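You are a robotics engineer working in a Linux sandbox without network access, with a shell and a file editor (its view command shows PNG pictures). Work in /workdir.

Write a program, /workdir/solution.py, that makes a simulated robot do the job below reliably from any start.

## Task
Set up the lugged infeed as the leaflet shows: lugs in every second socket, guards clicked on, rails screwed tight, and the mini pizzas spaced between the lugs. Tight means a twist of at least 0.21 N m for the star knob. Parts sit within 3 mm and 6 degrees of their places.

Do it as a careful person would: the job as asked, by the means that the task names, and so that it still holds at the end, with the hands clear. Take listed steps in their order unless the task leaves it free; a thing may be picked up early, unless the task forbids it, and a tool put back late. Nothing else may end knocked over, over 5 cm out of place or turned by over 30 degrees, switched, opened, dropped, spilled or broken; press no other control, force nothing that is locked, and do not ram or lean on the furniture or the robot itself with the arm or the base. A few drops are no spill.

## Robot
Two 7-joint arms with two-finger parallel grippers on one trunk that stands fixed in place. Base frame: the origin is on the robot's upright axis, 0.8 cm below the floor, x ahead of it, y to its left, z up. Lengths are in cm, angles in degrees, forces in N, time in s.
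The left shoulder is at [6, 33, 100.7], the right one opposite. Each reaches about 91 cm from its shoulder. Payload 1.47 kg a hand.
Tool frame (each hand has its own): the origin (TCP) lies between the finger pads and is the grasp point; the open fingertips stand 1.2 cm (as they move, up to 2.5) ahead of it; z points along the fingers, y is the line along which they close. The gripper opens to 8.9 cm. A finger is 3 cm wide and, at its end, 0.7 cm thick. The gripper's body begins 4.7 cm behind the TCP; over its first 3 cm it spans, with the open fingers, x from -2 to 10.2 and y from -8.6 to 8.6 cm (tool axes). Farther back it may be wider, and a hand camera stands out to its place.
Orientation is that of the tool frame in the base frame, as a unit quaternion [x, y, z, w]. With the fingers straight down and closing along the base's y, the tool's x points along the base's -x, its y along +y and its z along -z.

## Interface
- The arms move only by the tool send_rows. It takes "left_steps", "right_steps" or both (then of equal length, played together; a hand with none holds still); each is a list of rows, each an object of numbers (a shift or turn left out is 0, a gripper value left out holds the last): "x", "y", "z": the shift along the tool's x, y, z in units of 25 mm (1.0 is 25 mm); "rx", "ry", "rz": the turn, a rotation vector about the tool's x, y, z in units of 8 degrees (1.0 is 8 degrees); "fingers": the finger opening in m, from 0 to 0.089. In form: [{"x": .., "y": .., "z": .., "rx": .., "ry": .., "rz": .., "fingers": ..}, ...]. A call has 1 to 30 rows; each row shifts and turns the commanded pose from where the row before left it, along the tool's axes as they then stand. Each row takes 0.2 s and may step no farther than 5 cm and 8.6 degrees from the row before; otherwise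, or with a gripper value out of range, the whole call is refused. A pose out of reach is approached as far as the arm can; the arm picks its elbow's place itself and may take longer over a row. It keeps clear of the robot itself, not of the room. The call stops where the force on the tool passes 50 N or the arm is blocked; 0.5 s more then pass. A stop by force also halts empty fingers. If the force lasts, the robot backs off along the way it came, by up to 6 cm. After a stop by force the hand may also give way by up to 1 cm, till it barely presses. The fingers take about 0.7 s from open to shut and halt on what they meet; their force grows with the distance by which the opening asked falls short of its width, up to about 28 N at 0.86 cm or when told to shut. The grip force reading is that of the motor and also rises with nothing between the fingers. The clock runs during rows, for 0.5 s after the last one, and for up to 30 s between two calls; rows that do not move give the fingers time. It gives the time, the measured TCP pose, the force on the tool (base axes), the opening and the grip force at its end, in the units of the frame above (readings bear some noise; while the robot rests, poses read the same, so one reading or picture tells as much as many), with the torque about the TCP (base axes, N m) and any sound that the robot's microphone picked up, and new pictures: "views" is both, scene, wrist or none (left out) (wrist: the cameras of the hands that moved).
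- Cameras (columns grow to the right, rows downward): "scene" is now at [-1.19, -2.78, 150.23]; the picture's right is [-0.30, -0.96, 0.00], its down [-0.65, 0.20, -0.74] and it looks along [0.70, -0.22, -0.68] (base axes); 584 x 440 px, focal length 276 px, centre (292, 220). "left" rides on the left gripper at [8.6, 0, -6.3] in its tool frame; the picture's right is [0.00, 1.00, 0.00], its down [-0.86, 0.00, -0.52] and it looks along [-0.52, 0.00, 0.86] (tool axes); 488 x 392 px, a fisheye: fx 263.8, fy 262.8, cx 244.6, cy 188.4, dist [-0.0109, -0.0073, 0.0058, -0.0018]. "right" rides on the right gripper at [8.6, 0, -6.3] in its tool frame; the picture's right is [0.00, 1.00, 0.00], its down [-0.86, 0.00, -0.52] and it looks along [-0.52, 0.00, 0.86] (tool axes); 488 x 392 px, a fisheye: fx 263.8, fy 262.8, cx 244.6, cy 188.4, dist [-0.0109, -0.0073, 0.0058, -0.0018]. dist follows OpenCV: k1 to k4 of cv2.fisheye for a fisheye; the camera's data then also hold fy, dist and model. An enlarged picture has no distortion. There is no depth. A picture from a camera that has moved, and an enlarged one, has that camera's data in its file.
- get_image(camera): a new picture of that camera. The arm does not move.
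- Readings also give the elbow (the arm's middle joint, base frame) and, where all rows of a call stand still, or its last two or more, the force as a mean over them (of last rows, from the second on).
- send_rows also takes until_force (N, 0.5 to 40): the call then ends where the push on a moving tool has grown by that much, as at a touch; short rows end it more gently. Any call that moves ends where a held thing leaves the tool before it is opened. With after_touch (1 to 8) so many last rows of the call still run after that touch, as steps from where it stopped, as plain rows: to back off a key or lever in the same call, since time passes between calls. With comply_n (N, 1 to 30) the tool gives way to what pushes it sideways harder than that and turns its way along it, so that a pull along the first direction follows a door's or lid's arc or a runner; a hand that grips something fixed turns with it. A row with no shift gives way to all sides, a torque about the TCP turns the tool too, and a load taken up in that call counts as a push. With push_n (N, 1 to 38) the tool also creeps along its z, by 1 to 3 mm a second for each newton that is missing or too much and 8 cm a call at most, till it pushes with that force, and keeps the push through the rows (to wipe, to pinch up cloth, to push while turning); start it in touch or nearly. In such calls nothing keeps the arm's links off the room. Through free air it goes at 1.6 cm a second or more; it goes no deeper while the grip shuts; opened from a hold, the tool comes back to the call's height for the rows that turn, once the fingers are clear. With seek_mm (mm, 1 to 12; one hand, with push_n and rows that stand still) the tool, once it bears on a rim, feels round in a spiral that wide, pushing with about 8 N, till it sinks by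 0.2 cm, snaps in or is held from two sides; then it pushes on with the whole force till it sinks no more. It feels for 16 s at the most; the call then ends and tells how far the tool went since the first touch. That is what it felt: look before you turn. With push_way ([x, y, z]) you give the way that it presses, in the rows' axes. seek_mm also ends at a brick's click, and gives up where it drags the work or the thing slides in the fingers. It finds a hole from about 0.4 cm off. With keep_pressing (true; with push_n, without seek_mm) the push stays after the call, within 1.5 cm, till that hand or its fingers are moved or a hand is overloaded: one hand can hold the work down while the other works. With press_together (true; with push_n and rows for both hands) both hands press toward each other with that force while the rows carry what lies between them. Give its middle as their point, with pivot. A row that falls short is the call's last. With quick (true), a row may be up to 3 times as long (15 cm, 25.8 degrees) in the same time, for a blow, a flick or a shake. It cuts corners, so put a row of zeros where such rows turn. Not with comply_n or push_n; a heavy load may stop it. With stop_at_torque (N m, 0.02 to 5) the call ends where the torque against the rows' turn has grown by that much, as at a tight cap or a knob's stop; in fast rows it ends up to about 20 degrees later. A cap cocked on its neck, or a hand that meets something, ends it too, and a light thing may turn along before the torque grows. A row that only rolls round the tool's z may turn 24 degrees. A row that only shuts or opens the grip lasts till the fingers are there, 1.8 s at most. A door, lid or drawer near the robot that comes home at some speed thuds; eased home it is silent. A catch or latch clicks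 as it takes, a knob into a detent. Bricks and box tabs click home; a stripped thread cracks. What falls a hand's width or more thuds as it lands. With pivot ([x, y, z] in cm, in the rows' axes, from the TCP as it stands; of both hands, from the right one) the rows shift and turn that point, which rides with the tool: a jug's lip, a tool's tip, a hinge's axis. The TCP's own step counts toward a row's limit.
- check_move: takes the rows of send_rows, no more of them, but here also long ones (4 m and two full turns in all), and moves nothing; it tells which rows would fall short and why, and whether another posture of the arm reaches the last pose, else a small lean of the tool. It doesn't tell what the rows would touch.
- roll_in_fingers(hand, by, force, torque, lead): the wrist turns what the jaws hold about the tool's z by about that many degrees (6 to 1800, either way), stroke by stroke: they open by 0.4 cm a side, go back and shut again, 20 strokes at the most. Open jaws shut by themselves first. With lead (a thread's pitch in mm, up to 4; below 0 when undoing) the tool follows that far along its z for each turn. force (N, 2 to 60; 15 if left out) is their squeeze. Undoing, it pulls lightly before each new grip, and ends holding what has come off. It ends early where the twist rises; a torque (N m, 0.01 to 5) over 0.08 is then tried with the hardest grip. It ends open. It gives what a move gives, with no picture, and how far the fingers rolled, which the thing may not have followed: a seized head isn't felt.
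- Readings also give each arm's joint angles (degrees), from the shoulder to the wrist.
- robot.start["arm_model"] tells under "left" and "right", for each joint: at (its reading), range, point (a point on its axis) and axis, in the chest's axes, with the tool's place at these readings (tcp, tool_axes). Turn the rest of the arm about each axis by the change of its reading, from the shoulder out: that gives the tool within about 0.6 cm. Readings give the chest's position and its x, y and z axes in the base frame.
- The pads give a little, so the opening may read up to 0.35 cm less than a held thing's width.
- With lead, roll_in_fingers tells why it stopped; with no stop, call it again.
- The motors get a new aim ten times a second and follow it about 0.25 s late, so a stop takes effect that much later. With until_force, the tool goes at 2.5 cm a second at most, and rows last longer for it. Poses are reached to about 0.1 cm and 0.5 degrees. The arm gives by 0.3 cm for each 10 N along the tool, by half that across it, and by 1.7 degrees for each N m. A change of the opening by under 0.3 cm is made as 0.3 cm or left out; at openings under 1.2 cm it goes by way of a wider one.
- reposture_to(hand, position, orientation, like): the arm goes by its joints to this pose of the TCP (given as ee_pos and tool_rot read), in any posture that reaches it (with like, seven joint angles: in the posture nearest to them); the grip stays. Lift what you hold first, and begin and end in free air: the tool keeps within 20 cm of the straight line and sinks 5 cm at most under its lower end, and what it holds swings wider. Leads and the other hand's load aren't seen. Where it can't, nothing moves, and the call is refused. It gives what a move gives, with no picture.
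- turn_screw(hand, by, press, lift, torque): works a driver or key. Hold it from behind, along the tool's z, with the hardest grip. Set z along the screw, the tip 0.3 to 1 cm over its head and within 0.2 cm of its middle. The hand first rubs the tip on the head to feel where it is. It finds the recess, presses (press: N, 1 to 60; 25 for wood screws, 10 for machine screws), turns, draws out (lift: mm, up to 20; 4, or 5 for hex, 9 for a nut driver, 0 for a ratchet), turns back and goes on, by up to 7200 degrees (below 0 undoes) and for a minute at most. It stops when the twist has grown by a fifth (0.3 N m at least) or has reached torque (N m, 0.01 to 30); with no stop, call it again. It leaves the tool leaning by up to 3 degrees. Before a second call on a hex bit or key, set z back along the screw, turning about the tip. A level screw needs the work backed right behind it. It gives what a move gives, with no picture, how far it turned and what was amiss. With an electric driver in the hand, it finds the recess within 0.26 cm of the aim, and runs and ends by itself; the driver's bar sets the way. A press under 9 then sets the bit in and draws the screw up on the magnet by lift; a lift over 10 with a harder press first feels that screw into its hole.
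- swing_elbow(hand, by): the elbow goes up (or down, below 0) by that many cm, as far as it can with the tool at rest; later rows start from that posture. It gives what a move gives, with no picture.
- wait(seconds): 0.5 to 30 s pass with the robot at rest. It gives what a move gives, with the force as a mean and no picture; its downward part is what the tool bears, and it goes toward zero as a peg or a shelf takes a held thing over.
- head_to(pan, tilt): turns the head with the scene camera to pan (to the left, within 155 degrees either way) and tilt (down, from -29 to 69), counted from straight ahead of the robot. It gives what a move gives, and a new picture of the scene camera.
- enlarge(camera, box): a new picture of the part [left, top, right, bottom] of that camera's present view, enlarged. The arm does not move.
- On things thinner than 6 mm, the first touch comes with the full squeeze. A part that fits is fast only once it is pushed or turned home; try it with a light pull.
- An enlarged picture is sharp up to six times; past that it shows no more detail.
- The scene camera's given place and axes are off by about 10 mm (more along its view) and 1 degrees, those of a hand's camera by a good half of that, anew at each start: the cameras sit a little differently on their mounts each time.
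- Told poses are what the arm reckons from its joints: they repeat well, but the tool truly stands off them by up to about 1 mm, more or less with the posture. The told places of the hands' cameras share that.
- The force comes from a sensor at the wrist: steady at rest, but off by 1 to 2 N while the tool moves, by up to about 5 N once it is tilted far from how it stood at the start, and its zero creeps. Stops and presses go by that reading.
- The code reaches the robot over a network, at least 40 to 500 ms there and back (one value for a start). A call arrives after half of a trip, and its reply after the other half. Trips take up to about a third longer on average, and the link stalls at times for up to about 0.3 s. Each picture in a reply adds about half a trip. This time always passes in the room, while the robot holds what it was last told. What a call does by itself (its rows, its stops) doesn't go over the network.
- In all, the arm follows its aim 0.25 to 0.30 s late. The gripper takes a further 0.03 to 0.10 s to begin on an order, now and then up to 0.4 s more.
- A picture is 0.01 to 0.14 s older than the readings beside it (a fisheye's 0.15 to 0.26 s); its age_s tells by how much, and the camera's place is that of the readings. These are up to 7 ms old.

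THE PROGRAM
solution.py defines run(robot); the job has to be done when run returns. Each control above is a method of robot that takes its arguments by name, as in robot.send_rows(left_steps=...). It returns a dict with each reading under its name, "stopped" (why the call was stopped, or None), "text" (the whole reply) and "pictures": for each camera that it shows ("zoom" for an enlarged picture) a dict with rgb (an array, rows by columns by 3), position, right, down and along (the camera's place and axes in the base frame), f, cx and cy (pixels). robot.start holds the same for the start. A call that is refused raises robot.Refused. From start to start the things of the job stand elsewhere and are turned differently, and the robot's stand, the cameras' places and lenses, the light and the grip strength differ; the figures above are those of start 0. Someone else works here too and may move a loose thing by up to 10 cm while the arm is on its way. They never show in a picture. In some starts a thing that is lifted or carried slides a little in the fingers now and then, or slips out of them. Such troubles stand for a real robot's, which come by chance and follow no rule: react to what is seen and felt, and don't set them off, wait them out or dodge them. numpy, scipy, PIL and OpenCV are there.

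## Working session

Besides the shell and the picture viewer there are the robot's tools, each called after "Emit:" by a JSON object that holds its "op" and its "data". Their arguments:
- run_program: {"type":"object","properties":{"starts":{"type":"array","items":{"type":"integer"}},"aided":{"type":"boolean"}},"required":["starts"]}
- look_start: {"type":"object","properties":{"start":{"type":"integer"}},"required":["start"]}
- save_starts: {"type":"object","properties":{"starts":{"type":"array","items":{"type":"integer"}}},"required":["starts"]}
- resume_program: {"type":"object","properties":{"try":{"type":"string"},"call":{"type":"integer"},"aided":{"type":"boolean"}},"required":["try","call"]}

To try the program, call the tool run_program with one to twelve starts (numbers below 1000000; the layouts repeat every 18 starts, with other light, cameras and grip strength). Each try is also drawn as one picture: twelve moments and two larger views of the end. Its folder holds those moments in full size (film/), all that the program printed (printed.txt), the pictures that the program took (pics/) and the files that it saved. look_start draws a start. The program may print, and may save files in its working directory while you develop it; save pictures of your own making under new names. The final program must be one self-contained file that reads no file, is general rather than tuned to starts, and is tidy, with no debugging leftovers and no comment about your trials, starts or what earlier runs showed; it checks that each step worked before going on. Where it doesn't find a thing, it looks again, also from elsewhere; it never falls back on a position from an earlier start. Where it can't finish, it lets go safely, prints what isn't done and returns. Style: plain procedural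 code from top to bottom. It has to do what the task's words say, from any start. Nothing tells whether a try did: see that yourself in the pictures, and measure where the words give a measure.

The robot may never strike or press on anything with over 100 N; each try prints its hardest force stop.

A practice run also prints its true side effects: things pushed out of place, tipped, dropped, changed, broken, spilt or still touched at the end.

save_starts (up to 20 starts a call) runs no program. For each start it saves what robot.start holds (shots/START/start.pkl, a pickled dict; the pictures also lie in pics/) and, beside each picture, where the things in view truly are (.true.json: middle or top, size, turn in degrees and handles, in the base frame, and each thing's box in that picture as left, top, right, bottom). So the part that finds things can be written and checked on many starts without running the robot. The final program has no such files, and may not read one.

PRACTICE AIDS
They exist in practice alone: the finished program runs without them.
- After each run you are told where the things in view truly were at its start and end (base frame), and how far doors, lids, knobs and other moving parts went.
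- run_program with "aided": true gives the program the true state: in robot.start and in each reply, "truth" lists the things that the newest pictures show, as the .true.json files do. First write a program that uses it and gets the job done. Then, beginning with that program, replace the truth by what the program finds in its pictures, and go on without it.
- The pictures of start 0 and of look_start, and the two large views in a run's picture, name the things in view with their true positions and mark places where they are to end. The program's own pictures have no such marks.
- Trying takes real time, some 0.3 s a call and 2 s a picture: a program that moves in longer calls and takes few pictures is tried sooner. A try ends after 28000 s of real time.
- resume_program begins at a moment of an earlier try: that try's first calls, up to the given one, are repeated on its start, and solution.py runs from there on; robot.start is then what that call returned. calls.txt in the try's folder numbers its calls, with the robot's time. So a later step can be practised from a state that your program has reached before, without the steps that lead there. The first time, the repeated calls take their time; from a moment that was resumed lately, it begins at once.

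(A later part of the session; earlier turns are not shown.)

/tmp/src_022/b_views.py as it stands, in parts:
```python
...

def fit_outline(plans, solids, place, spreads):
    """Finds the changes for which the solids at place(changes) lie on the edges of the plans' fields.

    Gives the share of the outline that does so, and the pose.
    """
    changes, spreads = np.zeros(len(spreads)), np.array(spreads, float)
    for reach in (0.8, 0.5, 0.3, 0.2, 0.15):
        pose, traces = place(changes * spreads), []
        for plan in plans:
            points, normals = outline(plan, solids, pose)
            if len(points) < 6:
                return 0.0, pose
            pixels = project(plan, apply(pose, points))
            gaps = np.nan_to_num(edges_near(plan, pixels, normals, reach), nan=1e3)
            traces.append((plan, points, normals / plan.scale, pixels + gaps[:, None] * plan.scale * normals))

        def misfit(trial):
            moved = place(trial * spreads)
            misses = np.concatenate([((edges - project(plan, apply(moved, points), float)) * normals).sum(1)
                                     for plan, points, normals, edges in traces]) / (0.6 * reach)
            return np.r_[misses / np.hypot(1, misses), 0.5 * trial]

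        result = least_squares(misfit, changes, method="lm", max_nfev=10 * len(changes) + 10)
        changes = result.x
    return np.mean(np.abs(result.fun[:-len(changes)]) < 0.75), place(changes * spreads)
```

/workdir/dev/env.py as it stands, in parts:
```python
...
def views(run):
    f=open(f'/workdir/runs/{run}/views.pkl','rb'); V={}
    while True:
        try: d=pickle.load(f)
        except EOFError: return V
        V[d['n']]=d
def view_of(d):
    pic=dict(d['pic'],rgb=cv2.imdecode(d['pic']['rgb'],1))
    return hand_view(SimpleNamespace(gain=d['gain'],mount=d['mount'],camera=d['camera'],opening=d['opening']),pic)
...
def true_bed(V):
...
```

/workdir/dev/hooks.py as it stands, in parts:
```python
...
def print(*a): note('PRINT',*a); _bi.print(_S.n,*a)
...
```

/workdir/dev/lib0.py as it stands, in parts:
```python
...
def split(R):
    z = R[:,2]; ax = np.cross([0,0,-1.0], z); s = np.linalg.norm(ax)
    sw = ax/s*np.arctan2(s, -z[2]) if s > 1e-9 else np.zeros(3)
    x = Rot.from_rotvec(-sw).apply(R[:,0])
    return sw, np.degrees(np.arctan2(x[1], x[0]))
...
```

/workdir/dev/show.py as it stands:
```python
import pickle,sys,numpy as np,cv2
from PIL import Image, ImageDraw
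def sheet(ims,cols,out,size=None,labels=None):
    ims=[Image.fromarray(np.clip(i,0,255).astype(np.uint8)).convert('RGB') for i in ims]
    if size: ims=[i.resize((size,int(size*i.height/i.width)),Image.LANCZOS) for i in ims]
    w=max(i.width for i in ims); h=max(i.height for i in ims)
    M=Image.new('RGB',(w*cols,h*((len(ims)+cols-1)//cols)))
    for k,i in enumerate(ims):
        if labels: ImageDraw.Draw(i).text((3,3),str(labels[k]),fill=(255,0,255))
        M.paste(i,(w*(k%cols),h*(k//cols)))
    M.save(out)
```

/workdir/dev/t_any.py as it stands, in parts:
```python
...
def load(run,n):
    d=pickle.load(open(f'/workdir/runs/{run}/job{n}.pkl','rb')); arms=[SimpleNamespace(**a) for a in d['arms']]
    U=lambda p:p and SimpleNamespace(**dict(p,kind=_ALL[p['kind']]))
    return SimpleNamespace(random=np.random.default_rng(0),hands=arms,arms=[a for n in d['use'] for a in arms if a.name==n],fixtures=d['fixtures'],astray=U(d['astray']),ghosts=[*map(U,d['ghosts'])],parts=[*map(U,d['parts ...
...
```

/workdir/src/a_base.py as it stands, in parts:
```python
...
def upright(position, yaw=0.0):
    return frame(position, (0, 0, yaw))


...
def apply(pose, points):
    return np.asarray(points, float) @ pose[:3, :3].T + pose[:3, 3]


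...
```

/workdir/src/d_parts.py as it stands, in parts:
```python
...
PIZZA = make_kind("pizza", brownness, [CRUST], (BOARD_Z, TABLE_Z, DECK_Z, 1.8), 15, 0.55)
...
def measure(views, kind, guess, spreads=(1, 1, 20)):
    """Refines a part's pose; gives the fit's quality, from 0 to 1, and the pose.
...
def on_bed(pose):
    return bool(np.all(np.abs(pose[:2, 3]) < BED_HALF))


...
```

```bash
cd /workdir && dev/L 025_start43 3196 3330 170 | grep -v "let_go\|> pick\|> put\| pick " | head -60; cat dev/t_v.py dev/env.py
```

```text
3196 5202 inspect . right pizza(-10.00,0.00,0.30 y14.9 t0.0) True -> None 
3196 5202 q 0.97
3196 5202 now pizza(-10.06,-0.01,0.30 y14.9 t0.0)
3196 5202 true [-10.01 -0.1 1.12] 173.7 0
3196 5202 fit -> pizza(-10.00,0.00,0.30 y0.0 t0.0) 
3196 5202 > fit . pizza (0.00,0.00,0.30 y0.0 t0.0) pepperoni 
3196 5202 route . pizza(40.74,-12.20,-3.90 y-0.0 t0.0) (0.00,0.00,0.30 y0.0 t0.0) 0 -> leg[right c23 grasp(0.00,0.00,2.50 y60.0 t180.0) end(0.00,0.00,0.30 y30.0 t0.0) Tru
3201 5208 inspect . right pizza(40.74,-12.20,-3.90 y-0.0 t0.0) -> None 
3201 5208 q 0.73
3201 5208 now pizza(40.77,-12.29,-3.90 y-0.0 t0.0)
3201 5208 true [ 40.72 -12.32 -3.08] 6.7 0
3204 5214 STOP stopped in row 1 (right hand): the held thing left the tool; the commanded pose is now the measured one
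3206 5217 close_on right 4.65 4.65 -> None at(40.78,-12.30,-1.29 y60.1 t180.0) F[0.55 1.03 0.5 ] T[-0.07 0.07 -0.07] w4.67 g1.8 J[-20 22 -2 124 1 34 10]
3208 5220 STOP stopped in row 1: FORCED the held thing left the tool
3209 5221 PRINT Trying again, since the part is not in the fingers.
3215 5227 look_down . 40.81 -13.09 -> (.,(65.83,-10.70,78.08 y-92.7 t0.0)) 
3215 5227 note_parts . . (65.83,-10.70,78.08 y-92.7 t0.0) -> None 
3224 5236 best_posture list3 (65.83,-10.70,78.08 y-92.7 t0.0) pizza(40.82,-12.17,-3.90 y-0.0 t0.0)?0.67 -> (0.92,(51.72,-51.01,74.08 y-93.2 t15.2),pizza) 
3224 5236 examine . pizza(40.82,-12.17,-3.90 y-0.0 t0.0)?0.67 -> None 
3224 5236 now pizza(40.93,-12.19,-4.00 y-0.5 t15.2)
3224 5236 true [ 40.72 -12.22 -3.08] 1.7 0
3224 5236 route . pizza(40.93,-12.19,-4.00 y-0.5 t15.2) (0.00,0.00,0.30 y0.0 t0.0) 1 -> leg[right c49 grasp(0.14,0.00,2.76 y0.0 t168.0) end(0.00,0.00,0.30 y90.0 t0.0) Tru
3229 5247 inspect . right pizza(40.93,-12.19,-4.00 y-0.5 t15.2) -> None 
3229 5247 q 0.64
3229 5247 now pizza(40.93,-12.34,-4.00 y-0.5 t15.2)
3229 5247 true [ 40.72 -12.22 -3.08] 1.7 0
3232 5253 STOP stopped in row 1 (right hand): the held thing left the tool; the commanded pose is now the measured one
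3234 5255 close_on right 4.65 4.65 -> None at(40.34,-12.18,-1.22 y-1.0 t175.8) F[0.15 1.11 1.3 ] T[-0.04 0.03 -0.06] w4.64 g2.0 J[-18 23 -2 122 -5 37 78]
3238 5270 carried (-0.03,-0.03,3.38 y90.0 t0.2)
3241 5274 lower right (65.97,-10.71,81.22 y-2.7 t168.0) 3 0.10 -> -0.07 at(0.01,0.14,3.07 y90.0 t167.9) F[0.28 0.51 1.9 ] T[-0.07 -0.01 -0.06] w4.64 g1.6 J[ 8 56 20 59 -1
3249 5283 PRINT Trying again, since the pizza is not where it was.
3254 5288 look_down . 0.00 0.00 -> (.,(65.83,-10.70,78.08 y-92.7 t0.0)) 
3254 5288 note_parts . . (65.83,-10.70,78.08 y-92.7 t0.0) -> None 
3263 5298 best_posture list3 (65.83,-10.70,78.08 y-92.7 t0.0) pizza(0.17,0.24,0.30 y-0.0 t0.0)?0.54 -> (0.74,(66.06,-10.46,78.29 y-92.6 t18.6),pizza) 
3263 5298 examine . pizza(0.17,0.24,0.30 y-0.0 t0.0)?0.54 -> None 
3263 5298 now pizza(-0.25,0.22,0.22 y0.1 t18.6)
3263 5298 true [-0.01 0.07 1.12] 96.7 0
3263 5298 route . pizza(-0.25,0.22,0.22 y0.1 t18.6) (0.00,0.00,0.30 y0.0 t0.0) 2 -> leg[right cinf grasp(0.00,0.00,2.50 y0.0 t180.0) end(0.00,0.00,0.30 y0.0 t0.0) True 0]
3263 5298 > free . pizza(-0.25,0.22,0.22 y0.1 t18.6) 
3263 5298 > slide_pizza right pizza(-0.25,0.22,0.22 y0.1 t18.6) 
3274 5326 look_down . -0.25 0.22 -> (.,(65.83,-10.70,78.08 y-92.7 t0.0)) 
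3274 5326 note_parts . . (65.83,-10.70,78.08 y-92.7 t0.0) -> None 
3284 5336 best_posture list3 (65.83,-10.70,78.08 y-92.7 t0.0) pizza(0.02,0.02,0.30 y0.0 t0.0)?0.48 -> (0.73,(65.81,-10.34,78.29 y-92.9 t17.0),pizza) 
3284 5336 examine . pizza(0.02,0.02,0.30 y0.0 t0.0)?0.48 -> None 
3284 5336 now pizza(-0.36,-0.03,0.21 y-0.2 t17.0)
3284 5336 true [-0.2 -0.13 1.12] 96.7 0
3284 5336 route . pizza(-0.36,-0.03,0.21 y-0.2 t17.0) (0.00,0.00,0.30 y0.0 t0.0) 2 -> leg[right cinf grasp(0.00,0.00,2.50 y0.0 t180.0) end(0.00,0.00,0.30 y0.0 t0.0) True 
3284 5336 > free . pizza(-0.36,-0.03,0.21 y-0.2 t17.0) 
3284 5336 > slide_pizza right pizza(-0.36,-0.03,0.21 y-0.2 t17.0) 
3295 5364 look_down . -0.36 -0.03 -> (.,(65.83,-10.70,78.08 y-92.7 t0.0)) 
3295 5364 note_parts . . (65.83,-10.70,78.08 y-92.7 t0.0) -> None 
3305 5376 best_posture list3 (65.83,-10.70,78.08 y-92.7 t0.0) pizza(-0.05,-0.00,0.30 y-0.0 t0.0)?0.48 -> (0.72,(65.78,-10.27,78.28 y-92.9 t16.7),pizza) 
3305 5376 examine . pizza(-0.05,-0.00,0.30 y-0.0 t0.0)?0.48 -> None 
3305 5376 now pizza(-0.43,-0.06,0.20 y-0.2 t16.7)
3305 5376 true [-0.19 -0.23 1.12] 96.7 0
3305 5376 route . pizza(-0.43,-0.06,0.20 y-0.2 t16.7) (0.00,0.00,0.30 y0.0 t0.0) 2 -> leg[right cinf grasp(0.00,0.00,2.50 y0.0 t180.0) end(0.00,0.00,0.30 y0.0 t0.0) True 
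3305 5376 > free . pizza(-0.43,-0.06,0.20 y-0.2 t16.7) 
3305 5376 > slide_pizza right pizza(-0.43,-0.06,0.20 y-0.2 t16.7) 
3316 5404 look_down . -0.43 -0.06 -> (.,(65.83,-10.70,78.08 y-92.7 t0.0)) 
3316 5404 note_parts . . (65.83,-10.70,78.08 y-92.7 t0.0) -> None 
exec(open('/workdir/dev/env.py').read())
run=sys.argv[1]; V=views(run); ims=[]
for n in map(int,sys.argv[2:]):
    k=min(V,key=lambda k:abs(k-n)); v=view_of(V[k]); im=np.clip(v.rgb,0,255).astype(np.uint8).copy()
    cv2.putText(im,str(k),(5,20),0,.7,(255,0,255),2); ims.append(cv2.resize(im,(488,392)) if im.shape[1]!=488 and im.shape[0]!=im.shape[1] else cv2.resize(im,(392,392)) if im.shape[0]==im.shape[1] else im)
sheet(ims,'/workdir/dev/o.png',3) if 0 else None
W=max(i.shape[1] for i in ims); ims=[np.pad(i,((0,0),(0,W-i.shape[1]),(0,0))) for i in ims]
while len(ims)%3: ims.append(ims[0]*0)
cv2.imwrite('/workdir/dev/o.png',np.vstack([np.hstack(ims[i:i+3]) for i in range(0,len(ims),3)])[...,::-1])
import sys,glob,pickle,time,json
sys.path.insert(0,'/workdir/dev')
for _f in sorted(glob.glob('/workdir/src/[a-y]_*.py')): exec(compile(open(_f).read(),_f,'exec'))
from show import sheet
np.set_printoptions(suppress=True,precision=2,linewidth=200)
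def fake(d,mount=None):
    return SimpleNamespace(gain=np.ones(3),mount=np.eye(4) if mount is None else mount,camera=d['camera'],opening=d['opening'],name=d['hand'])
def views(run):
    f=open(f'/workdir/runs/{run}/views.pkl','rb'); V={}
    while True:
        try: d=pickle.load(f)
        except EOFError: return V
        V[d['n']]=d
def view_of(d):
    pic=dict(d['pic'],rgb=cv2.imdecode(d['pic']['rgb'],1))
    return hand_view(SimpleNamespace(gain=d['gain'],mount=d['mount'],camera=d['camera'],opening=d['opening']),pic)
def inspections(run,name):
    import re
    L=open(f'/workdir/runs/{run}/log.txt').read().splitlines()
    for i,l in enumerate(L):
        m=re.search(r'inspect \w+ '+name+r'\((\S+),(\S+),(\S+) y(\S+)',l)
        if m:
            t=re.search(r'true \[(.*)\]',L[i+3]) if i+3<len(L) else None
            yield int(l[:4]),upright([float(m[k]) for k in (1,2,3)],float(m[4])),(np.array(t[1].split(),float) if t else None)
def drawn(v,kind,pose,col=(255,0,255)):
    im=np.clip(v.rgb,0,255).astype(np.uint8).copy(); im[v.hidden]=im[v.hidden]//2+np.uint8([0,40,40])
    cv2.drawContours(im,cv2.findContours(np.uint8(silhouette(v,kind.solids,pose)),cv2.RETR_LIST,cv2.CHAIN_APPROX_NONE)[0],-1,col,1); return im
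def true_bed(V):
    b=V[max(V)]['bed']; P={}
    for d in V.values():
        for t in d['truth'] or []:
            l=apply(inv(b),t['centre'])
            if 'lug' in t['name'] and abs(l[1])<.5 and abs(l[2]-.9)<.4 and abs(l[0])<26: P[round(l[0]/5)*5]=t['centre']
    u=np.array(list(P)); A=np.linalg.lstsq(np.c_[np.ones(len(u)),u],np.array(list(P.values())),rcond=None)[0]
    return upright(A[0],bearing(A[1]))
```

```bash
cd /workdir && python3 dev/t_v.py 025_start43 3201 3224 3245 3249 3260 3263 3196 3188 3158
```

```text
(no output)
```

View /workdir/dev/o.png

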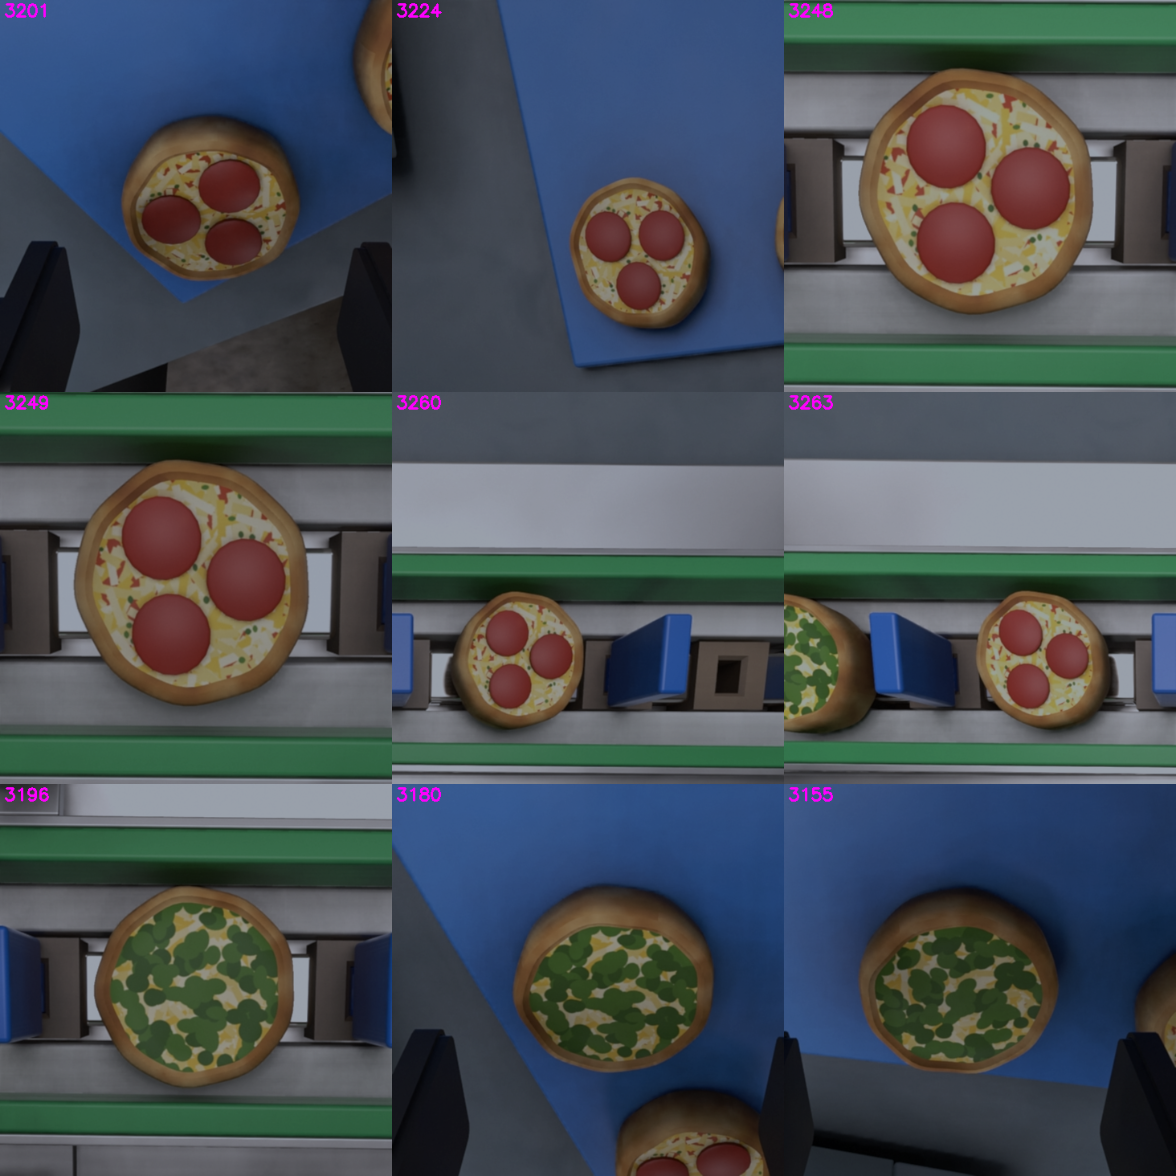

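```bash
cd /workdir && python3 - <<'P'
import json,glob,numpy as np
for s in list(range(0,24))+[36,37,39,40,41,43,44,46]:
    fs=glob.glob(f'shots/{s}/pics/*.true.json'); out={}
    for f in fs:
        d=json.load(open(f)); d=d if isinstance(d,list) else d.get('things',d)
        for t in d:
            if 'pizza' in t['name'] and 'board' not in t['name']: out[t['name']]=t['size']
    print(s,out.values() if s else out)
P
cat > /tmp/t.py <<'P'
exec(open('/workdir/dev/env.py').read())
for run in ('025_start41','025_start43','023_start2'):
    V=views(run); o={}
    for d in V.values():
        for t in d['truth'] or []:
            if 'pizza' in t['name']: o.setdefault(t['name'],[]).append((tuple(t['size']),round(apply(inv(d['bed']),t['centre'])[2],2)))
    for k,v in o.items(): print(run,k,v[len(v)//10],v[-1])
P
python3 /tmp/t.py
```

```text
0 {'pepperoni mini pizza': [5.4, 5.4, 1.7], 'spinach mini pizza': [5.4, 5.4, 1.7]}
1 dict_values([[5.4, 5.4, 1.7], [5.4, 5.4, 1.7]])
2 dict_values([[5.4, 5.4, 1.7], [5.4, 5.4, 1.7]])
3 dict_values([[5.4, 5.4, 1.7], [5.4, 5.4, 1.7]])
4 dict_values([[5.4, 5.4, 1.7], [5.4, 5.4, 1.7]])
5 dict_values([[5.4, 5.4, 1.7], [5.4, 5.4, 1.7]])
6 dict_values([[5.4, 5.4, 1.7], [5.4, 5.4, 1.7]])
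7 dict_values([[5.4, 5.4, 1.7], [5.4, 5.4, 1.7]])
8 dict_values([[5.4, 5.4, 1.7], [5.4, 5.4, 1.7]])
9 dict_values([[5.4, 5.4, 1.7], [5.4, 5.4, 1.7]])
10 dict_values([[5.4, 5.4, 1.7], [5.4, 5.4, 1.7]])
11 dict_values([[5.4, 5.4, 1.7], [5.4, 5.4, 1.7]])
12 dict_values([[5.4, 5.4, 1.7], [5.4, 5.4, 1.7]])
13 dict_values([[5.4, 5.4, 1.7], [5.4, 5.4, 1.7]])
14 dict_values([[5.4, 5.4, 1.7], [5.4, 5.4, 1.7]])
15 dict_values([[5.4, 5.4, 1.7], [5.4, 5.4, 1.7]])
16 dict_values([[5.4, 5.4, 1.7], [5.4, 5.4, 1.7]])
17 dict_values([[5.4, 5.4, 1.7], [5.4, 5.4, 1.7]])
18 dict_values([[5.4, 5.4, 1.7], [5.4, 5.4, 1.7]])
19 dict_values([[5.4, 5.4, 1.7], [5.4, 5.4, 1.7]])
20 dict_values([[5.4, 5.4, 1.7], [5.4, 5.4, 1.7]])
21 dict_values([[5.4, 5.4, 1.7], [5.4, 5.4, 1.7]])
22 dict_values([[5.4, 5.4, 1.7], [5.4, 5.4, 1.7]])
23 dict_values([[5.4, 5.4, 1.7], [5.4, 5.4, 1.7]])
36 dict_values([[5.4, 5.4, 1.7], [5.4, 5.4, 1.7]])
37 dict_values([[5.4, 5.4, 1.7], [5.4, 5.4, 1.7]])
39 dict_values([[5.4, 5.4, 1.7], [5.4, 5.4, 1.7]])
40 dict_values([[5.4, 5.4, 1.7], [5.4, 5.4, 1.7]])
41 dict_values([[5.4, 5.4, 1.7], [5.4, 5.4, 1.7]])
43 dict_values([[5.4, 5.4, 1.7], [5.4, 5.4, 1.7]])
44 dict_values([[5.4, 5.4, 1.7], [5.4, 5.4, 1.7]])
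46 dict_values([[5.4, 5.4, 1.7], [5.4, 5.4, 1.7]])
025_start41 pepperoni mini pizza ((5.4, 5.4, 1.7), np.float64(-2.89)) ((5.4, 5.4, 1.7), np.float64(1.63))
025_start41 spinach mini pizza ((5.4, 5.4, 1.7), np.float64(-2.89)) ((5.4, 5.4, 1.7), np.float64(1.63))
025_start43 pepperoni mini pizza ((5.4, 5.4, 1.7), np.float64(-3.08)) ((5.4, 5.4, 1.7), np.float64(1.12))
025_start43 spinach mini pizza ((5.4, 5.4, 1.7), np.float64(-3.08)) ((5.4, 5.4, 1.7), np.float64(1.12))
023_start2 pepperoni mini pizza ((5.4, 5.4, 1.7), np.float64(-3.17)) ((5.4, 5.4, 1.7), np.float64(1.25))
023_start2 spinach mini pizza ((5.4, 5.4, 1.7), np.float64(-3.17)) ((5.4, 5.4, 1.7), np.float64(1.25))
```

```bash
cd /workdir && cat > /tmp/t.py <<'P'
exec(open('/workdir/dev/env.py').read())
import re
src=open('/workdir/src/b_views.py').read()
i=src.index('def fit_outline'); code=src[i:]
variants={'cur':'(0.8, 0.5, 0.3, 0.2, 0.15)','r3':'(0.8, 0.5, 0.3, 0.3)','r4':'(0.8, 0.5, 0.4, 0.4)'}
res={k:[] for k in variants}
for run in sorted(glob.glob('/workdir/runs/02[45]_*')):
    run=run.split('/')[-1]
    L=open(f'/workdir/runs/{run}/log.txt').read().splitlines()
    I=[(int(l[:4]),m) for l in L if (m:=re.search(r'inspect \. \w+ pizza\((\S+),(\S+),(\S+) y(\S+) t0.0\)( True)?',l))]
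    if not I: continue
    V=views(run)
    try: tb=true_bed(V)
    except Exception as e: print(run,e); continue
    for n,m in I:
        d=V[n]; v=view_of(d); g=upright([float(m[k]) for k in (1,2,3)],0)
        T=[t for t in d['truth'] if 'pizza' in t['name']]; t=min(T,key=lambda t:norm(t['centre']-(d['bed']@g)[:3,3]))
        tp=apply(inv(tb),t['centre'])
        if norm(tp[:2]-g[:2,3])>1: continue
        row=[]
        for k,r in variants.items():
            exec(code.replace('(0.8, 0.5, 0.3, 0.2, 0.15)',r))
            q,p=measure([v],PIZZA,d['bed']@g); e=(inv(d['bed'])@p)[:2,3]-tp[:2]; res[k].append((run,d['hand'],'above' if m[5] else 'bed' if on_bed(g) else 'board',q,*e))
for k,R in res.items():
    print(k)
    for key in sorted({r[:3] for r in R}):
        a=np.array([r[3:] for r in R if r[:3]==key]); print('  ',*key,len(a),'q',a[:,0].min().round(2),'mean',a[:,1:].mean(0),'sd',a[:,1:].std(0))
P
python3 /tmp/t.py
```

```text
025_start41 invalid index to scalar variable.
cur
   025_start36 left above 1 q 1.0 mean [ 0.05 -0.02] sd [0. 0.]
   025_start36 left bed 1 q 1.0 mean [ 0.05 -0.02] sd [0. 0.]
   025_start36 left board 2 q 0.85 mean [ 0.04 -0.02] sd [0.08 0.02]
   025_start36 right above 5 q 0.99 mean [-0.02  0.1 ] sd [0.02 0.02]
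   025_start36 right bed 5 q 0.87 mean [-0.02  0.06] sd [0.04 0.04]
   025_start36 right board 5 q 0.78 mean [ 0.01 -0.01] sd [0.04 0.05]
   025_start43 left above 1 q 0.85 mean [-0.05  0.  ] sd [0. 0.]
   025_start43 left bed 1 q 0.72 mean [-0.05 -0.01] sd [0. 0.]
   025_start43 right above 2 q 0.83 mean [-0.03 -0.02] sd [0.   0.01]
   025_start43 right board 5 q 0.66 mean [ 0.1  -0.02] sd [0.1  0.06]
   025_start46 left above 2 q 1.0 mean [-0.02 -0.04] sd [0.   0.04]
   025_start46 left bed 3 q 0.99 mean [ 0.06 -0.08] sd [0.03 0.02]
   025_start46 left board 3 q 0.87 mean [ 0.03 -0.02] sd [0.05 0.03]
   025_start46 right above 3 q 1.0 mean [-0.03 -0.12] sd [0.02 0.01]
   025_start46 right bed 2 q 0.99 mean [-0.04 -0.14] sd [0.   0.02]
   025_start46 right board 7 q 0.79 mean [-0.02 -0.06] sd [0.03 0.08]
r3
   025_start36 left above 1 q 1.0 mean [ 0.04 -0.02] sd [0. 0.]
   025_start36 left bed 1 q 1.0 mean [ 0.05 -0.02] sd [0. 0.]
   025_start36 left board 2 q 1.0 mean [0.05 0.  ] sd [0.07 0.02]
   025_start36 right above 5 q 1.0 mean [-0.02  0.1 ] sd [0.02 0.02]
   025_start36 right bed 5 q 0.91 mean [-0.02  0.05] sd [0.03 0.04]
   025_start36 right board 5 q 1.0 mean [ 0.01 -0.01] sd [0.03 0.04]
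   025_start43 left above 1 q 1.0 mean [-0.03  0.  ] sd [0. 0.]
   025_start43 left bed 1 q 0.92 mean [-0.02 -0.03] sd [0. 0.]
   025_start43 right above 2 q 1.0 mean [-0.02 -0.02] sd [0.01 0.01]
   025_start43 right board 5 q 1.0 mean [ 0.1  -0.02] sd [0.07 0.06]
   025_start46 left above 2 q 1.0 mean [-0.02 -0.04] sd [0.   0.04]
   025_start46 left bed 3 q 1.0 mean [ 0.06 -0.08] sd [0.03 0.02]
   025_start46 left board 3 q 1.0 mean [ 0.03 -0.02] sd [0.05 0.04]
   025_start46 right above 3 q 1.0 mean [-0.03 -0.12] sd [0.02 0.01]
   025_start46 right bed 2 q 1.0 mean [-0.04 -0.14] sd [0.   0.01]
   025_start46 right board 7 q 1.0 mean [-0.02 -0.03] sd [0.03 0.08]
r4
   025_start36 left above 1 q 1.0 mean [ 0.04 -0.02] sd [0. 0.]
   025_start36 left bed 1 q 1.0 mean [ 0.05 -0.02] sd [0. 0.]
   025_start36 left board 2 q 1.0 mean [0.05 0.  ] sd [0.07 0.02]
   025_start36 right above 5 q 1.0 mean [-0.02  0.1 ] sd [0.02 0.02]
   025_start36 right bed 5 q 0.95 mean [-0.02  0.05] sd [0.03 0.04]
   025_start36 right board 5 q 1.0 mean [ 0.01 -0.01] sd [0.03 0.04]
   025_start43 left above 1 q 1.0 mean [-0.02  0.  ] sd [0. 0.]
   025_start43 left bed 1 q 1.0 mean [-0.02 -0.04] sd [0. 0.]
   025_start43 right above 2 q 1.0 mean [-0.02 -0.02] sd [0.02 0.01]
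   025_start43 right board 5 q 1.0 mean [ 0.1  -0.02] sd [0.07 0.06]
   025_start46 left above 2 q 1.0 mean [-0.02 -0.04] sd [0.   0.04]
   025_start46 left bed 3 q 1.0 mean [ 0.06 -0.08] sd [0.03 0.02]
   025_start46 left board 3 q 1.0 mean [ 0.03 -0.02] sd [0.05 0.05]
   025_start46 right above 3 q 1.0 mean [-0.03 -0.12] sd [0.02 0.01]
   025_start46 right bed 2 q 1.0 mean [-0.04 -0.14] sd [0.   0.01]
   025_start46 right board 7 q 1.0 mean [-0.02 -0.03] sd [0.03 0.08]
```

```bash
cd /workdir && python3 dev/summ.py 025_start41 | cut -c1-260 | head -16; for r in $(cd runs; ls -d 023* 025*); do python3 dev/summ.py $r | grep "^left\|^right" | sed -E 's/\[[0-9, ]+\]//' | tr '\n' ' '; echo; done | cut -c1-230
```

```text
== 025_start41
right  0.02[6, 2, 3, 3, 3, 3, 2, 3] [ 0.3  -0.24  0.79] [-0.07  1.   -0.17] (66.53,6.34,77.97 y-88.4 t0.0) -88.41
left  0.01[6, 3, 3, 3, 3, 3, 3, 3] [ 0.14 -0.54  0.32] [-0.3   0.94 -0.94] (66.55,6.34,78.29 y-88.2 t0.0) -88.19
 L L L L L L L
101 fit . lug 25,0: [l0] 1.06 -0.01 [r4] -0.05
141 fit . lug 15,0: [l12] <152 STOP stopped in row 12: FORCED the held thing> <153 the part is not in the fingers.> L E0.90 [l0] q0.61 <177 the part is not in the fingers.> L E0.91 [l4] <208 the part is not in the fingers.> L E0.87 [l0] 0.01 [l30] q0.76 -0.00 
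279 fit . lug 5,0: [l0] 1.09 0.99 0.00
305 fit . lug -5,0: [l0] 1.08 0.01
324 fit . lug -15,0: [l0] 0.01
339 fit . lug -25,0: [l0] -0.02
355 fit . guard 29,0: [r0] <365 the part is not in the fingers.> L E1.00 [r0] 0.12 0.56 snap
403 fit . guard -29,0: [l4] <415 STOP stopped in row 18: FORCED the held thing> <416 the part is not in the fingers.> L E1.00 [l0] 1.14 1.14 1.14 1.14 1.12 1.14 1.16 1.14 1.15 1.15 1.13 1.14 1.16 1.15 1.14 1.15 1.14 1.15 1.17 1.14 1.36 1.58 1.98 1.98 1.99 1.97
601 fit_rail . 0,4: L 0.04 [c left 0 c12.0 r12] 0.63 0.11 [s left 0 c0.0 r0] 0.20
654 fit_rail . 0,-4: L 0.28 [c right 0 c18.0 r18] 0.42 0.10 [s left 0 c0.0 r0] 1.58 1.31 1.58 1.15 1.62 1.58 1.38 1.60 1.57 1.42 1.58 0.21
748 fit . knob 15,7: [r8] <761 STOP stopped in row 1: FORCED the held thing > <762 the part is not in the fingers.> L E0.53 E0.41 E0.41 E0.22 E0.43 [r8] <844 STOP stopped in row 7: FORCED the held thing > <845 the part is not in the fingers.> L E0.89 [r8] <870
1505 fit . knob 15,-7: [r0] 0.12+++++++++++++++ T0.+.04+.03+.05+.05+.03+.03+.04+.05+.05+.05+.07+.07+.06+.06+.06 T0.+.09+.07+.10+.08+.10+.10+.07+.09+.08+.10+.09+.08+.08+.07+.07 T0.+.09+.13+.10+.11+.12+.20+.15+.12+.12++.08+.09+.08+.08+.07+.08 T0.02+.09+.10+.12+.
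right  0.02 [-0.08  0.24 -0.23] [-0.46  0.46  0.09] (66.58,-15.45,77.78 y-94.5 t0.0) -94.47 left  0.02 [ 0.15  0.24 -0.39] [-0.87  0.14  0.33] (66.50,-15.43,78.01 y-94.5 t0.0) -94.52 
right  0.01 [-0.07 -0.52  0.25] [ 0.04 -0.15 -0.11] (71.23,-5.58,78.00 y-94.7 t0.0) -94.66 left  0.01 [-0.32  0.29 -0.79] [-0.1  -0.26  0.09] (71.23,-5.60,78.18 y-94.6 t0.0) -94.58 
right  0.02 [-0.29 -0.15  0.54] [-0.16  0.48  0.1 ] (68.50,-0.28,77.75 y-86.8 t0.0) -86.77 left  0.01 [-0.68  0.21  0.23] [-0.12 -0.35  0.7 ] (68.53,-0.39,77.80 y-86.8 t0.0) -86.83 
right  0.01 [ 0.28 -0.32  0.11] [-0.62 -0.31  0.48] (67.89,-4.11,77.90 y-90.0 t0.0) -90.01 left  0.01 [-0.28  0.18 -0.58] [-0.75 -0.56 -0.03] (67.89,-4.11,77.98 y-90.0 t0.0) -89.99 
right  0.01 [0.04 0.17 0.66] [-0.22  0.29  0.39] (68.69,-7.29,78.09 y-85.8 t0.0) -85.82 left  0.01 [ 0.09  0.12 -1.62] [ 0.03 -0.02  0.34] (68.64,-7.25,78.12 y-85.8 t0.0) -85.81 
right  0.01 [ 0.17  0.1  -0.86] [-0.24 -0.01  0.26] (68.14,-7.36,78.71 y-94.8 t0.0) -94.81 left  0.01 [-0.47 -0.46 -0.57] [-0.32 -0.56  0.05] (68.21,-7.33,78.76 y-94.9 t0.0) -94.88 
right  0.01 [ 0.36 -0.06  0.58] [-0.56  0.62  0.04] (65.63,-17.64,78.43 y-96.1 t0.0) -96.1 left  0.02 [ 0.33 -0.27 -0.06] [-1.18 -0.47  0.04] (65.62,-17.65,78.49 y-96.2 t0.0) -96.17 
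right  0.01 [-0.3  -0.31  0.85] [ 0.14 -0.26 -0.27] (67.03,-5.72,78.61 y-90.4 t0.0) -90.44 left  0.01 [-0.23 -0.35  0.97] [ 0.16  0.32 -0.04] (66.89,-5.76,78.69 y-90.7 t0.0) -90.66 
right  0.01 [-0.43 -0.16 -0.14] [-0.39 -0.07  0.37] (67.24,-12.11,78.18 y-96.5 t0.0) -96.53 left  0.02 [0.12 0.15 0.33] [ 0.1  -0.1   0.11] (67.15,-12.00,78.39 y-96.6 t0.0) -96.56 
right  0.01 [ 0.45 -0.49  0.6 ] [-0.15  0.53 -0.06] (67.90,-4.14,78.56 y-90.0 t0.0) -89.97 left  0.01 [-0.69 -0.87 -0.4 ] [ 0.02 -0.5   0.04] (67.89,-4.11,78.59 y-90.0 t0.0) -90.03 
right  0.02 [ 0.3  -0.24  0.79] [-0.07  1.   -0.17] (66.53,6.34,77.97 y-88.4 t0.0) -88.41 left  0.01 [ 0.14 -0.54  0.32] [-0.3   0.94 -0.94] (66.55,6.34,78.29 y-88.2 t0.0) -88.19 
right  0.01 [-0.2   0.16 -0.01] [-0.18  0.56 -0.12] (65.83,-10.70,78.08 y-92.7 t0.0) -92.7 left  0.01 [ 0.1  -0.31 -0.59] [-0.28 -0.54  0.34] (65.73,-10.72,77.93 y-92.6 t0.0) -92.57 
right  0.01 [-0.29 -0.12  0.03] [ 0.04 -0.25 -0.45] (66.70,-2.88,79.38 y-90.6 t0.0) -90.61 left  0.02 [-0.19  0.3   0.73] [ 0.01 -0.26  0.01] (66.74,-2.78,79.51 y-90.6 t0.0) -90.6 
right  0.02 [ 0.53 -0.81 -1.84] [-0.09  0.32 -0.42] (67.93,1.50,78.59 y-91.9 t0.0) -91.95 left  0.02 [-0.29 -0.95 -0.49] [ 0.39 -0.34  0.04] (67.96,1.54,78.30 y-91.9 t0.0) -91.93 
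```

```bash
cd /workdir && dev/L 025_start46 1165 1200 200 | grep -v "let_go\|> pick\|> put\| pick " | head -20; dev/S lug 700 025_start36; python3 dev/t_v.py 025_start46 1174 1177 1180 1183 1186 1189; cp dev/o.png dev/o2.png;  python3 dev/t_v.py 025_start36 1364 1367 1378; python3 -c "
import cv2,numpy as np
a=cv2.imread('dev/o2.png');b=cv2.imread('dev/o.png');W=max(a.shape[1],b.shape[1])
cv2.imwrite('dev/o.png',np.vstack([np.pad(i,((0,0),(0,W-i.shape[1]),(0,0))) for i in (a,b)]))"
```

```text
1166 2019 close_on right 3.08 0 -> None at(4.49,-10.70,-0.89 y89.2 t179.9) F[-0.27 -0.81 0.3 ] T[ 0.16 -0.03 0.02] w3.29 g28.0 J[30 37 1 97 0 46 34]
1168 2022 STOP stopped in row 2: FORCED the held thing left the tool
1169 2024 PRINT Trying again, since the part is not in the fingers.
1175 2030 look_down . 4.49 -10.68 -> (.,(67.93,1.50,78.59 y-91.9 t0.0)) 
1175 2030 note_parts . . (67.93,1.50,78.59 y-91.9 t0.0) -> None 
1187 2055 best_posture list3 (67.96,1.54,78.30 y-91.9 t0.0) knob#5(-5.05,-10.15,-4.70 y-106.3 t0.0)?0.74 -> (0.58,(58.29,6.89,74.09 y155.0 t7.8),knob#5) 
1187 2055 examine . knob#5(-5.05,-10.15,-4.70 y-106.3 t0.0)?0.74 -> None 
1187 2055 now knob#5(-5.05,-10.15,-4.70 y-106.3 t0.0)?0.74
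1187 2055 true [14.99 6.39 2.01] 54.9 0
1199 2081 best_posture list3 (67.93,1.50,78.59 y-91.9 t0.0) knob#5(9.44,-20.64,-4.70 y-135.1 t0.0)?0.51 -> (0.06,(46.65,-8.34,72.23 y-91.7 t5.6),knob#5) 
1199 2081 examine . knob#5(9.44,-20.64,-4.70 y-135.1 t0.0)?0.51 -> None 
1199 2081 now knob#5(9.44,-20.64,-4.70 y-135.1 t0.0)?0.51
1199 2081 true [14.99 6.39 2.01] 54.9 0
1199 2081 route . knob(28.48,-13.98,-4.70 y70.0 t0.0) (15.00,-6.55,0.72 y0.0 t0.0) 1 -> leg[right c12 grasp(0.00,0.00,3.81 y0.0 t180.0) end(15.00,-6.55,0.72 y-165.0 t0.0) True 240] 
== 025_start36
96 fit . lug 25,0: [l8] <106 DROP> L E0.91 [l8] <131 DROP> L E0.84 [none] [l8] 0.03 [r0] 0.99 1.06 1.01 1.08 1.17 -0.05
216 fit . lug 5,0: [none] [l8] 1.02 0.00 [r0] <252 DROP> L E0.86 [r0] <276 DROP> L E0.88 [r4] 0.31 [r38] <320 DROP> L E0.92 [r0] 0.30 <359 the lug gone> L E0.90 [l0] -0.03 [r38] q0.79 -0.15 [r0] 1.15 0.12
```

View /workdir/dev/o.png

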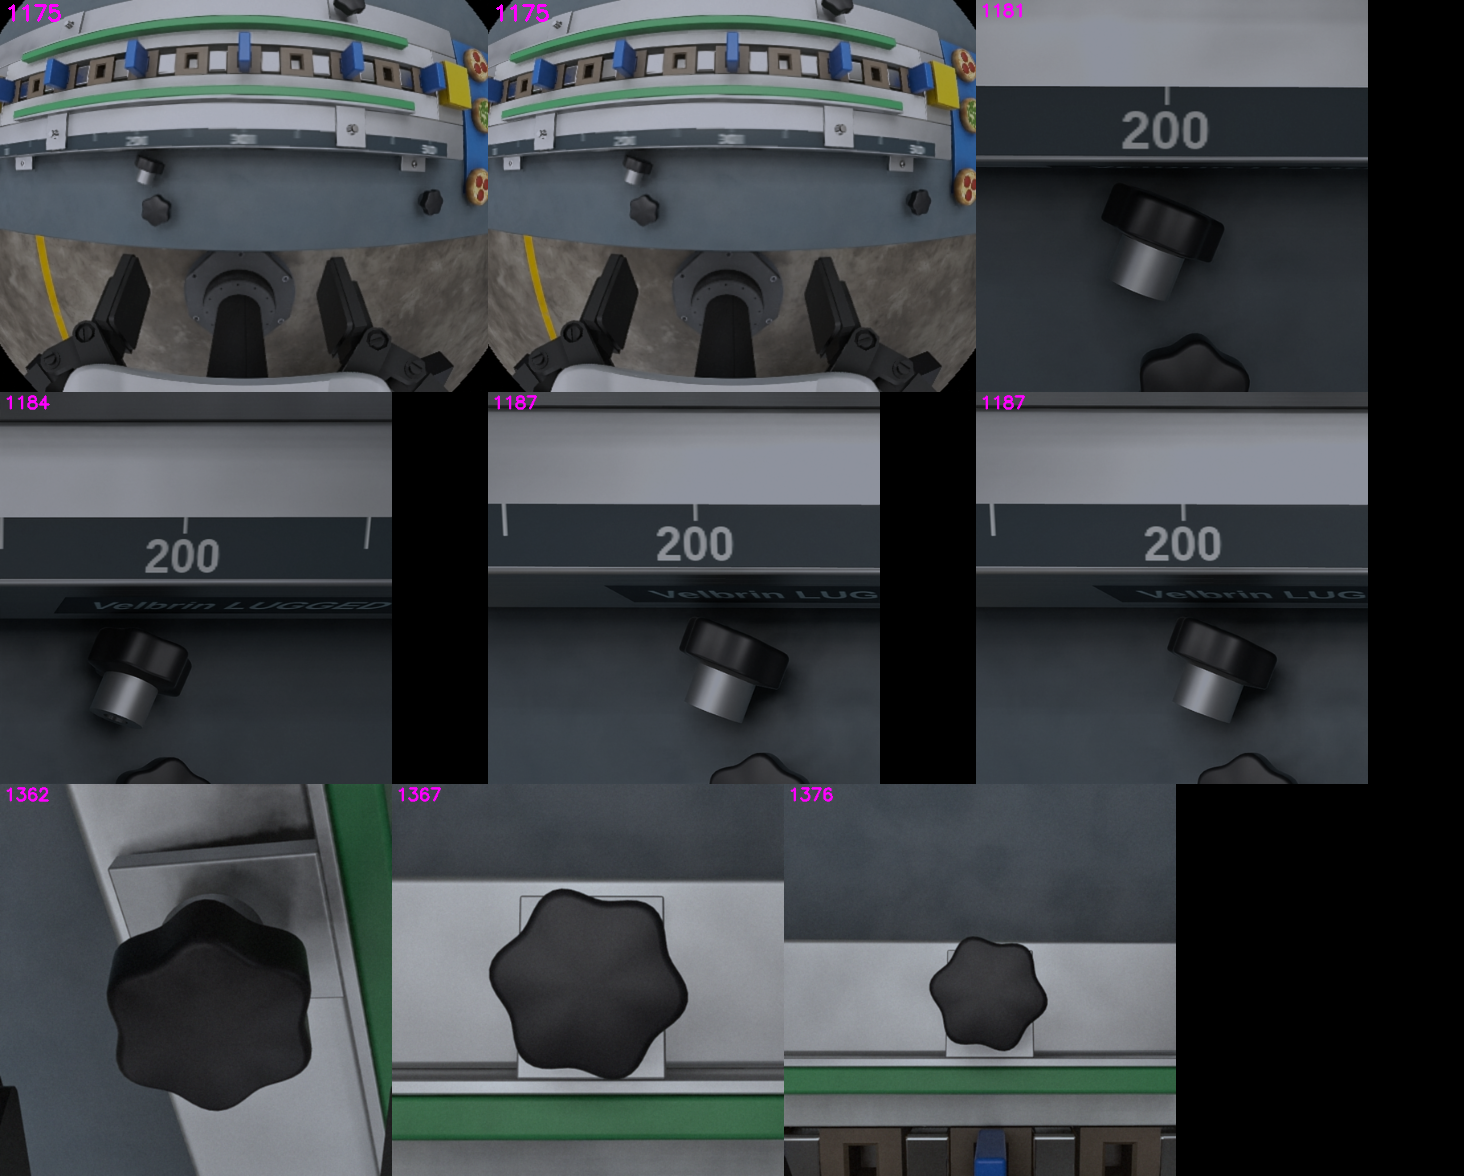

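```bash
cd /workdir && python3 dev/summ.py 025_start36 | grep "lug" | cut -c1-120; grep -n "examine\|inspect" runs/025_start36/log.txt | grep lug | awk '{print $2}' | tr '\n' ' '; grep "true" runs/025_start36/log.txt | awk '$1<480' | cut -c1-80 | sed 's/  */ /g' | tr '\n' ';'
```

```text
96 fit . lug 25,0: [l8] <105 STOP stopped in row 4: FORCED the held thing > <106 the part is not in the fingers.> L E0.9
198 fit . lug 15,0: [none] [r22] -0.04
216 fit . lug 5,0: [none] [l8] 1.02 0.00 [r0] <251 the held thing left the tool; the commanded p> <252 the part is not i
433 fit . lug -5,0: [none] [l16] 0.34
451 fit . lug -15,0: [none] [l4] -0.03
466 fit . lug -25,0: [none] [none] FREE lug(-33.46,-0.33,-5.92 y6.1 t1.1) DISLODGE -1.23 L E0.87 [l0] q0.79 0.03 [l0] 0.
101 121 126 147 152 163 170 198 202 216 223 241 247 269 274 293 298 310 314 337 342 376 381 393 400 414 419 433 440 451 455 466 476 506 513 525 527 539  101 157 true [-36.93 0.61 -1.79] 0.2 0; 121 182 true [-36.91 0.55 -1.73] 0.1 0; 126 201 true [-36.92 0.51 -1.79] 0.2 0;
```

```bash
cd /workdir && dev/L 025_start36 466 540 190 | grep -v "let_go\|> pick\|> put\| pick \|note_parts" | tail -28; python3 dev/t_v.py 025_start36 476 500 503 506 513 525 527 539 433
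```

```text
 506 885 true [-15.27 -13.73 -2.33] 185.1 180
 506 885 route . lug(-15.32,-13.76,-6.04 y5.6 t0.4) (-25.00,0.00,-1.40 y0.0 t0.0) 0 -> leg[left c18 grasp(0.00,0.00,5.09 y90.0 t180.0) end(-25.00,0.00,-1.40 y0.0 t0.0) True 0] 
 513 913 inspect . left lug(-15.32,-13.76,-6.04 y5.6 t0.4) -> None 
 513 913 q 0.79
 513 913 now lug(-15.21,-13.86,-6.04 y5.1 t0.4)
 513 913 true [-15.26 -13.74 -2.39] 185.2 180
 516 918 close_on left 1.00 0 -> None at(-15.18,-13.83,-0.87 y94.9 t179.5) F[ 0.31 -0.07 0.2 ] T[ 0.03 0.04 -0.01] w0.99 g27.6 J[35 36 1 99 0 45 35]
 519 924 carried (-25.01,-0.02,2.92 y0.3 t0.1)
 522 932 lower left (68.30,7.22,82.26 y-6.2 t179.9) 10 -> 0.03 at(-24.97,0.07,3.80 y89.9 t180.0) F[-0.28 -1.14 4.7 ] T[-0.11 0.06 -0.01] w0.99 g28.0 J[22 50 0 66 0 63 16]
 525 934 inspect . left lug(-25.00,0.00,-1.40 y-0.1 t0.0) False -> None 
 525 934 q 0.84
 525 934 now lug(-25.00,-0.61,-1.40 y1.5 t0.0)
 525 934 true [-25.02 0.19 2.31] 180.2 180
 525 934 route . lug(-25.00,-0.61,-1.40 y1.5 t0.0) (-25.00,0.00,-1.40 y0.0 t0.0) 0 -> leg[left c35 grasp(0.00,0.00,5.09 y90.0 t180.0) end(-25.00,0.00,-1.40 y0.0 t0.0) True 0] 
 527 936 inspect . left lug(-25.00,-0.61,-1.40 y1.5 t0.0) -> None 
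 527 936 q 0.93
 527 936 now lug(-24.97,-0.44,-1.40 y-1.4 t0.0)
 527 936 true [-25.02 0.19 2.31] 180.2 180
 530 941 close_on left 1.00 0 -> None at(-24.90,-0.42,3.65 y88.6 t180.0) F[ 0.32 -0.17 0.2 ] T[ 0.03 0.03 -0.01] w0.99 g27.9 J[22 49 0 69 0 62 15]
 533 945 carried (-24.95,0.05,2.76 y-0.1 t0.0)
 536 952 lower left (68.33,7.20,82.14 y-6.2 t180.0) 10 -> 0.28 at(-24.91,0.20,3.93 y89.9 t179.5) F[ 0.2 -2.79 8.7 ] T[0.06 0.09 0.01] w0.99 g27.6 J[22 50 0 67 0 63 16]
 539 955 inspect . left lug(-25.00,0.00,-1.40 y-0.1 t0.0) False -> None 
 539 955 q 0.91
 539 955 now lug(-24.94,-0.22,-1.40 y-0.4 t0.0)
 539 955 true [-24.92 -0.71 1.71] 180.2 129
 539 955 fit -> lug(-25.00,0.00,-1.40 y0.0 t0.0) 
 539 955 > fit . guard (28.90,0.00,0.30 y0.0 t0.0) 
 539 955 route . guard(14.93,-13.61,-4.70 y-116.5 t0.0) (28.90,0.00,0.30 y0.0 t0.0) 0 -> leg[right c4 grasp(0.00,0.00,2.76 y180.0 t180.0) end(28.90,0.00,0.30 y180.0 t0.0) True 0] 
```

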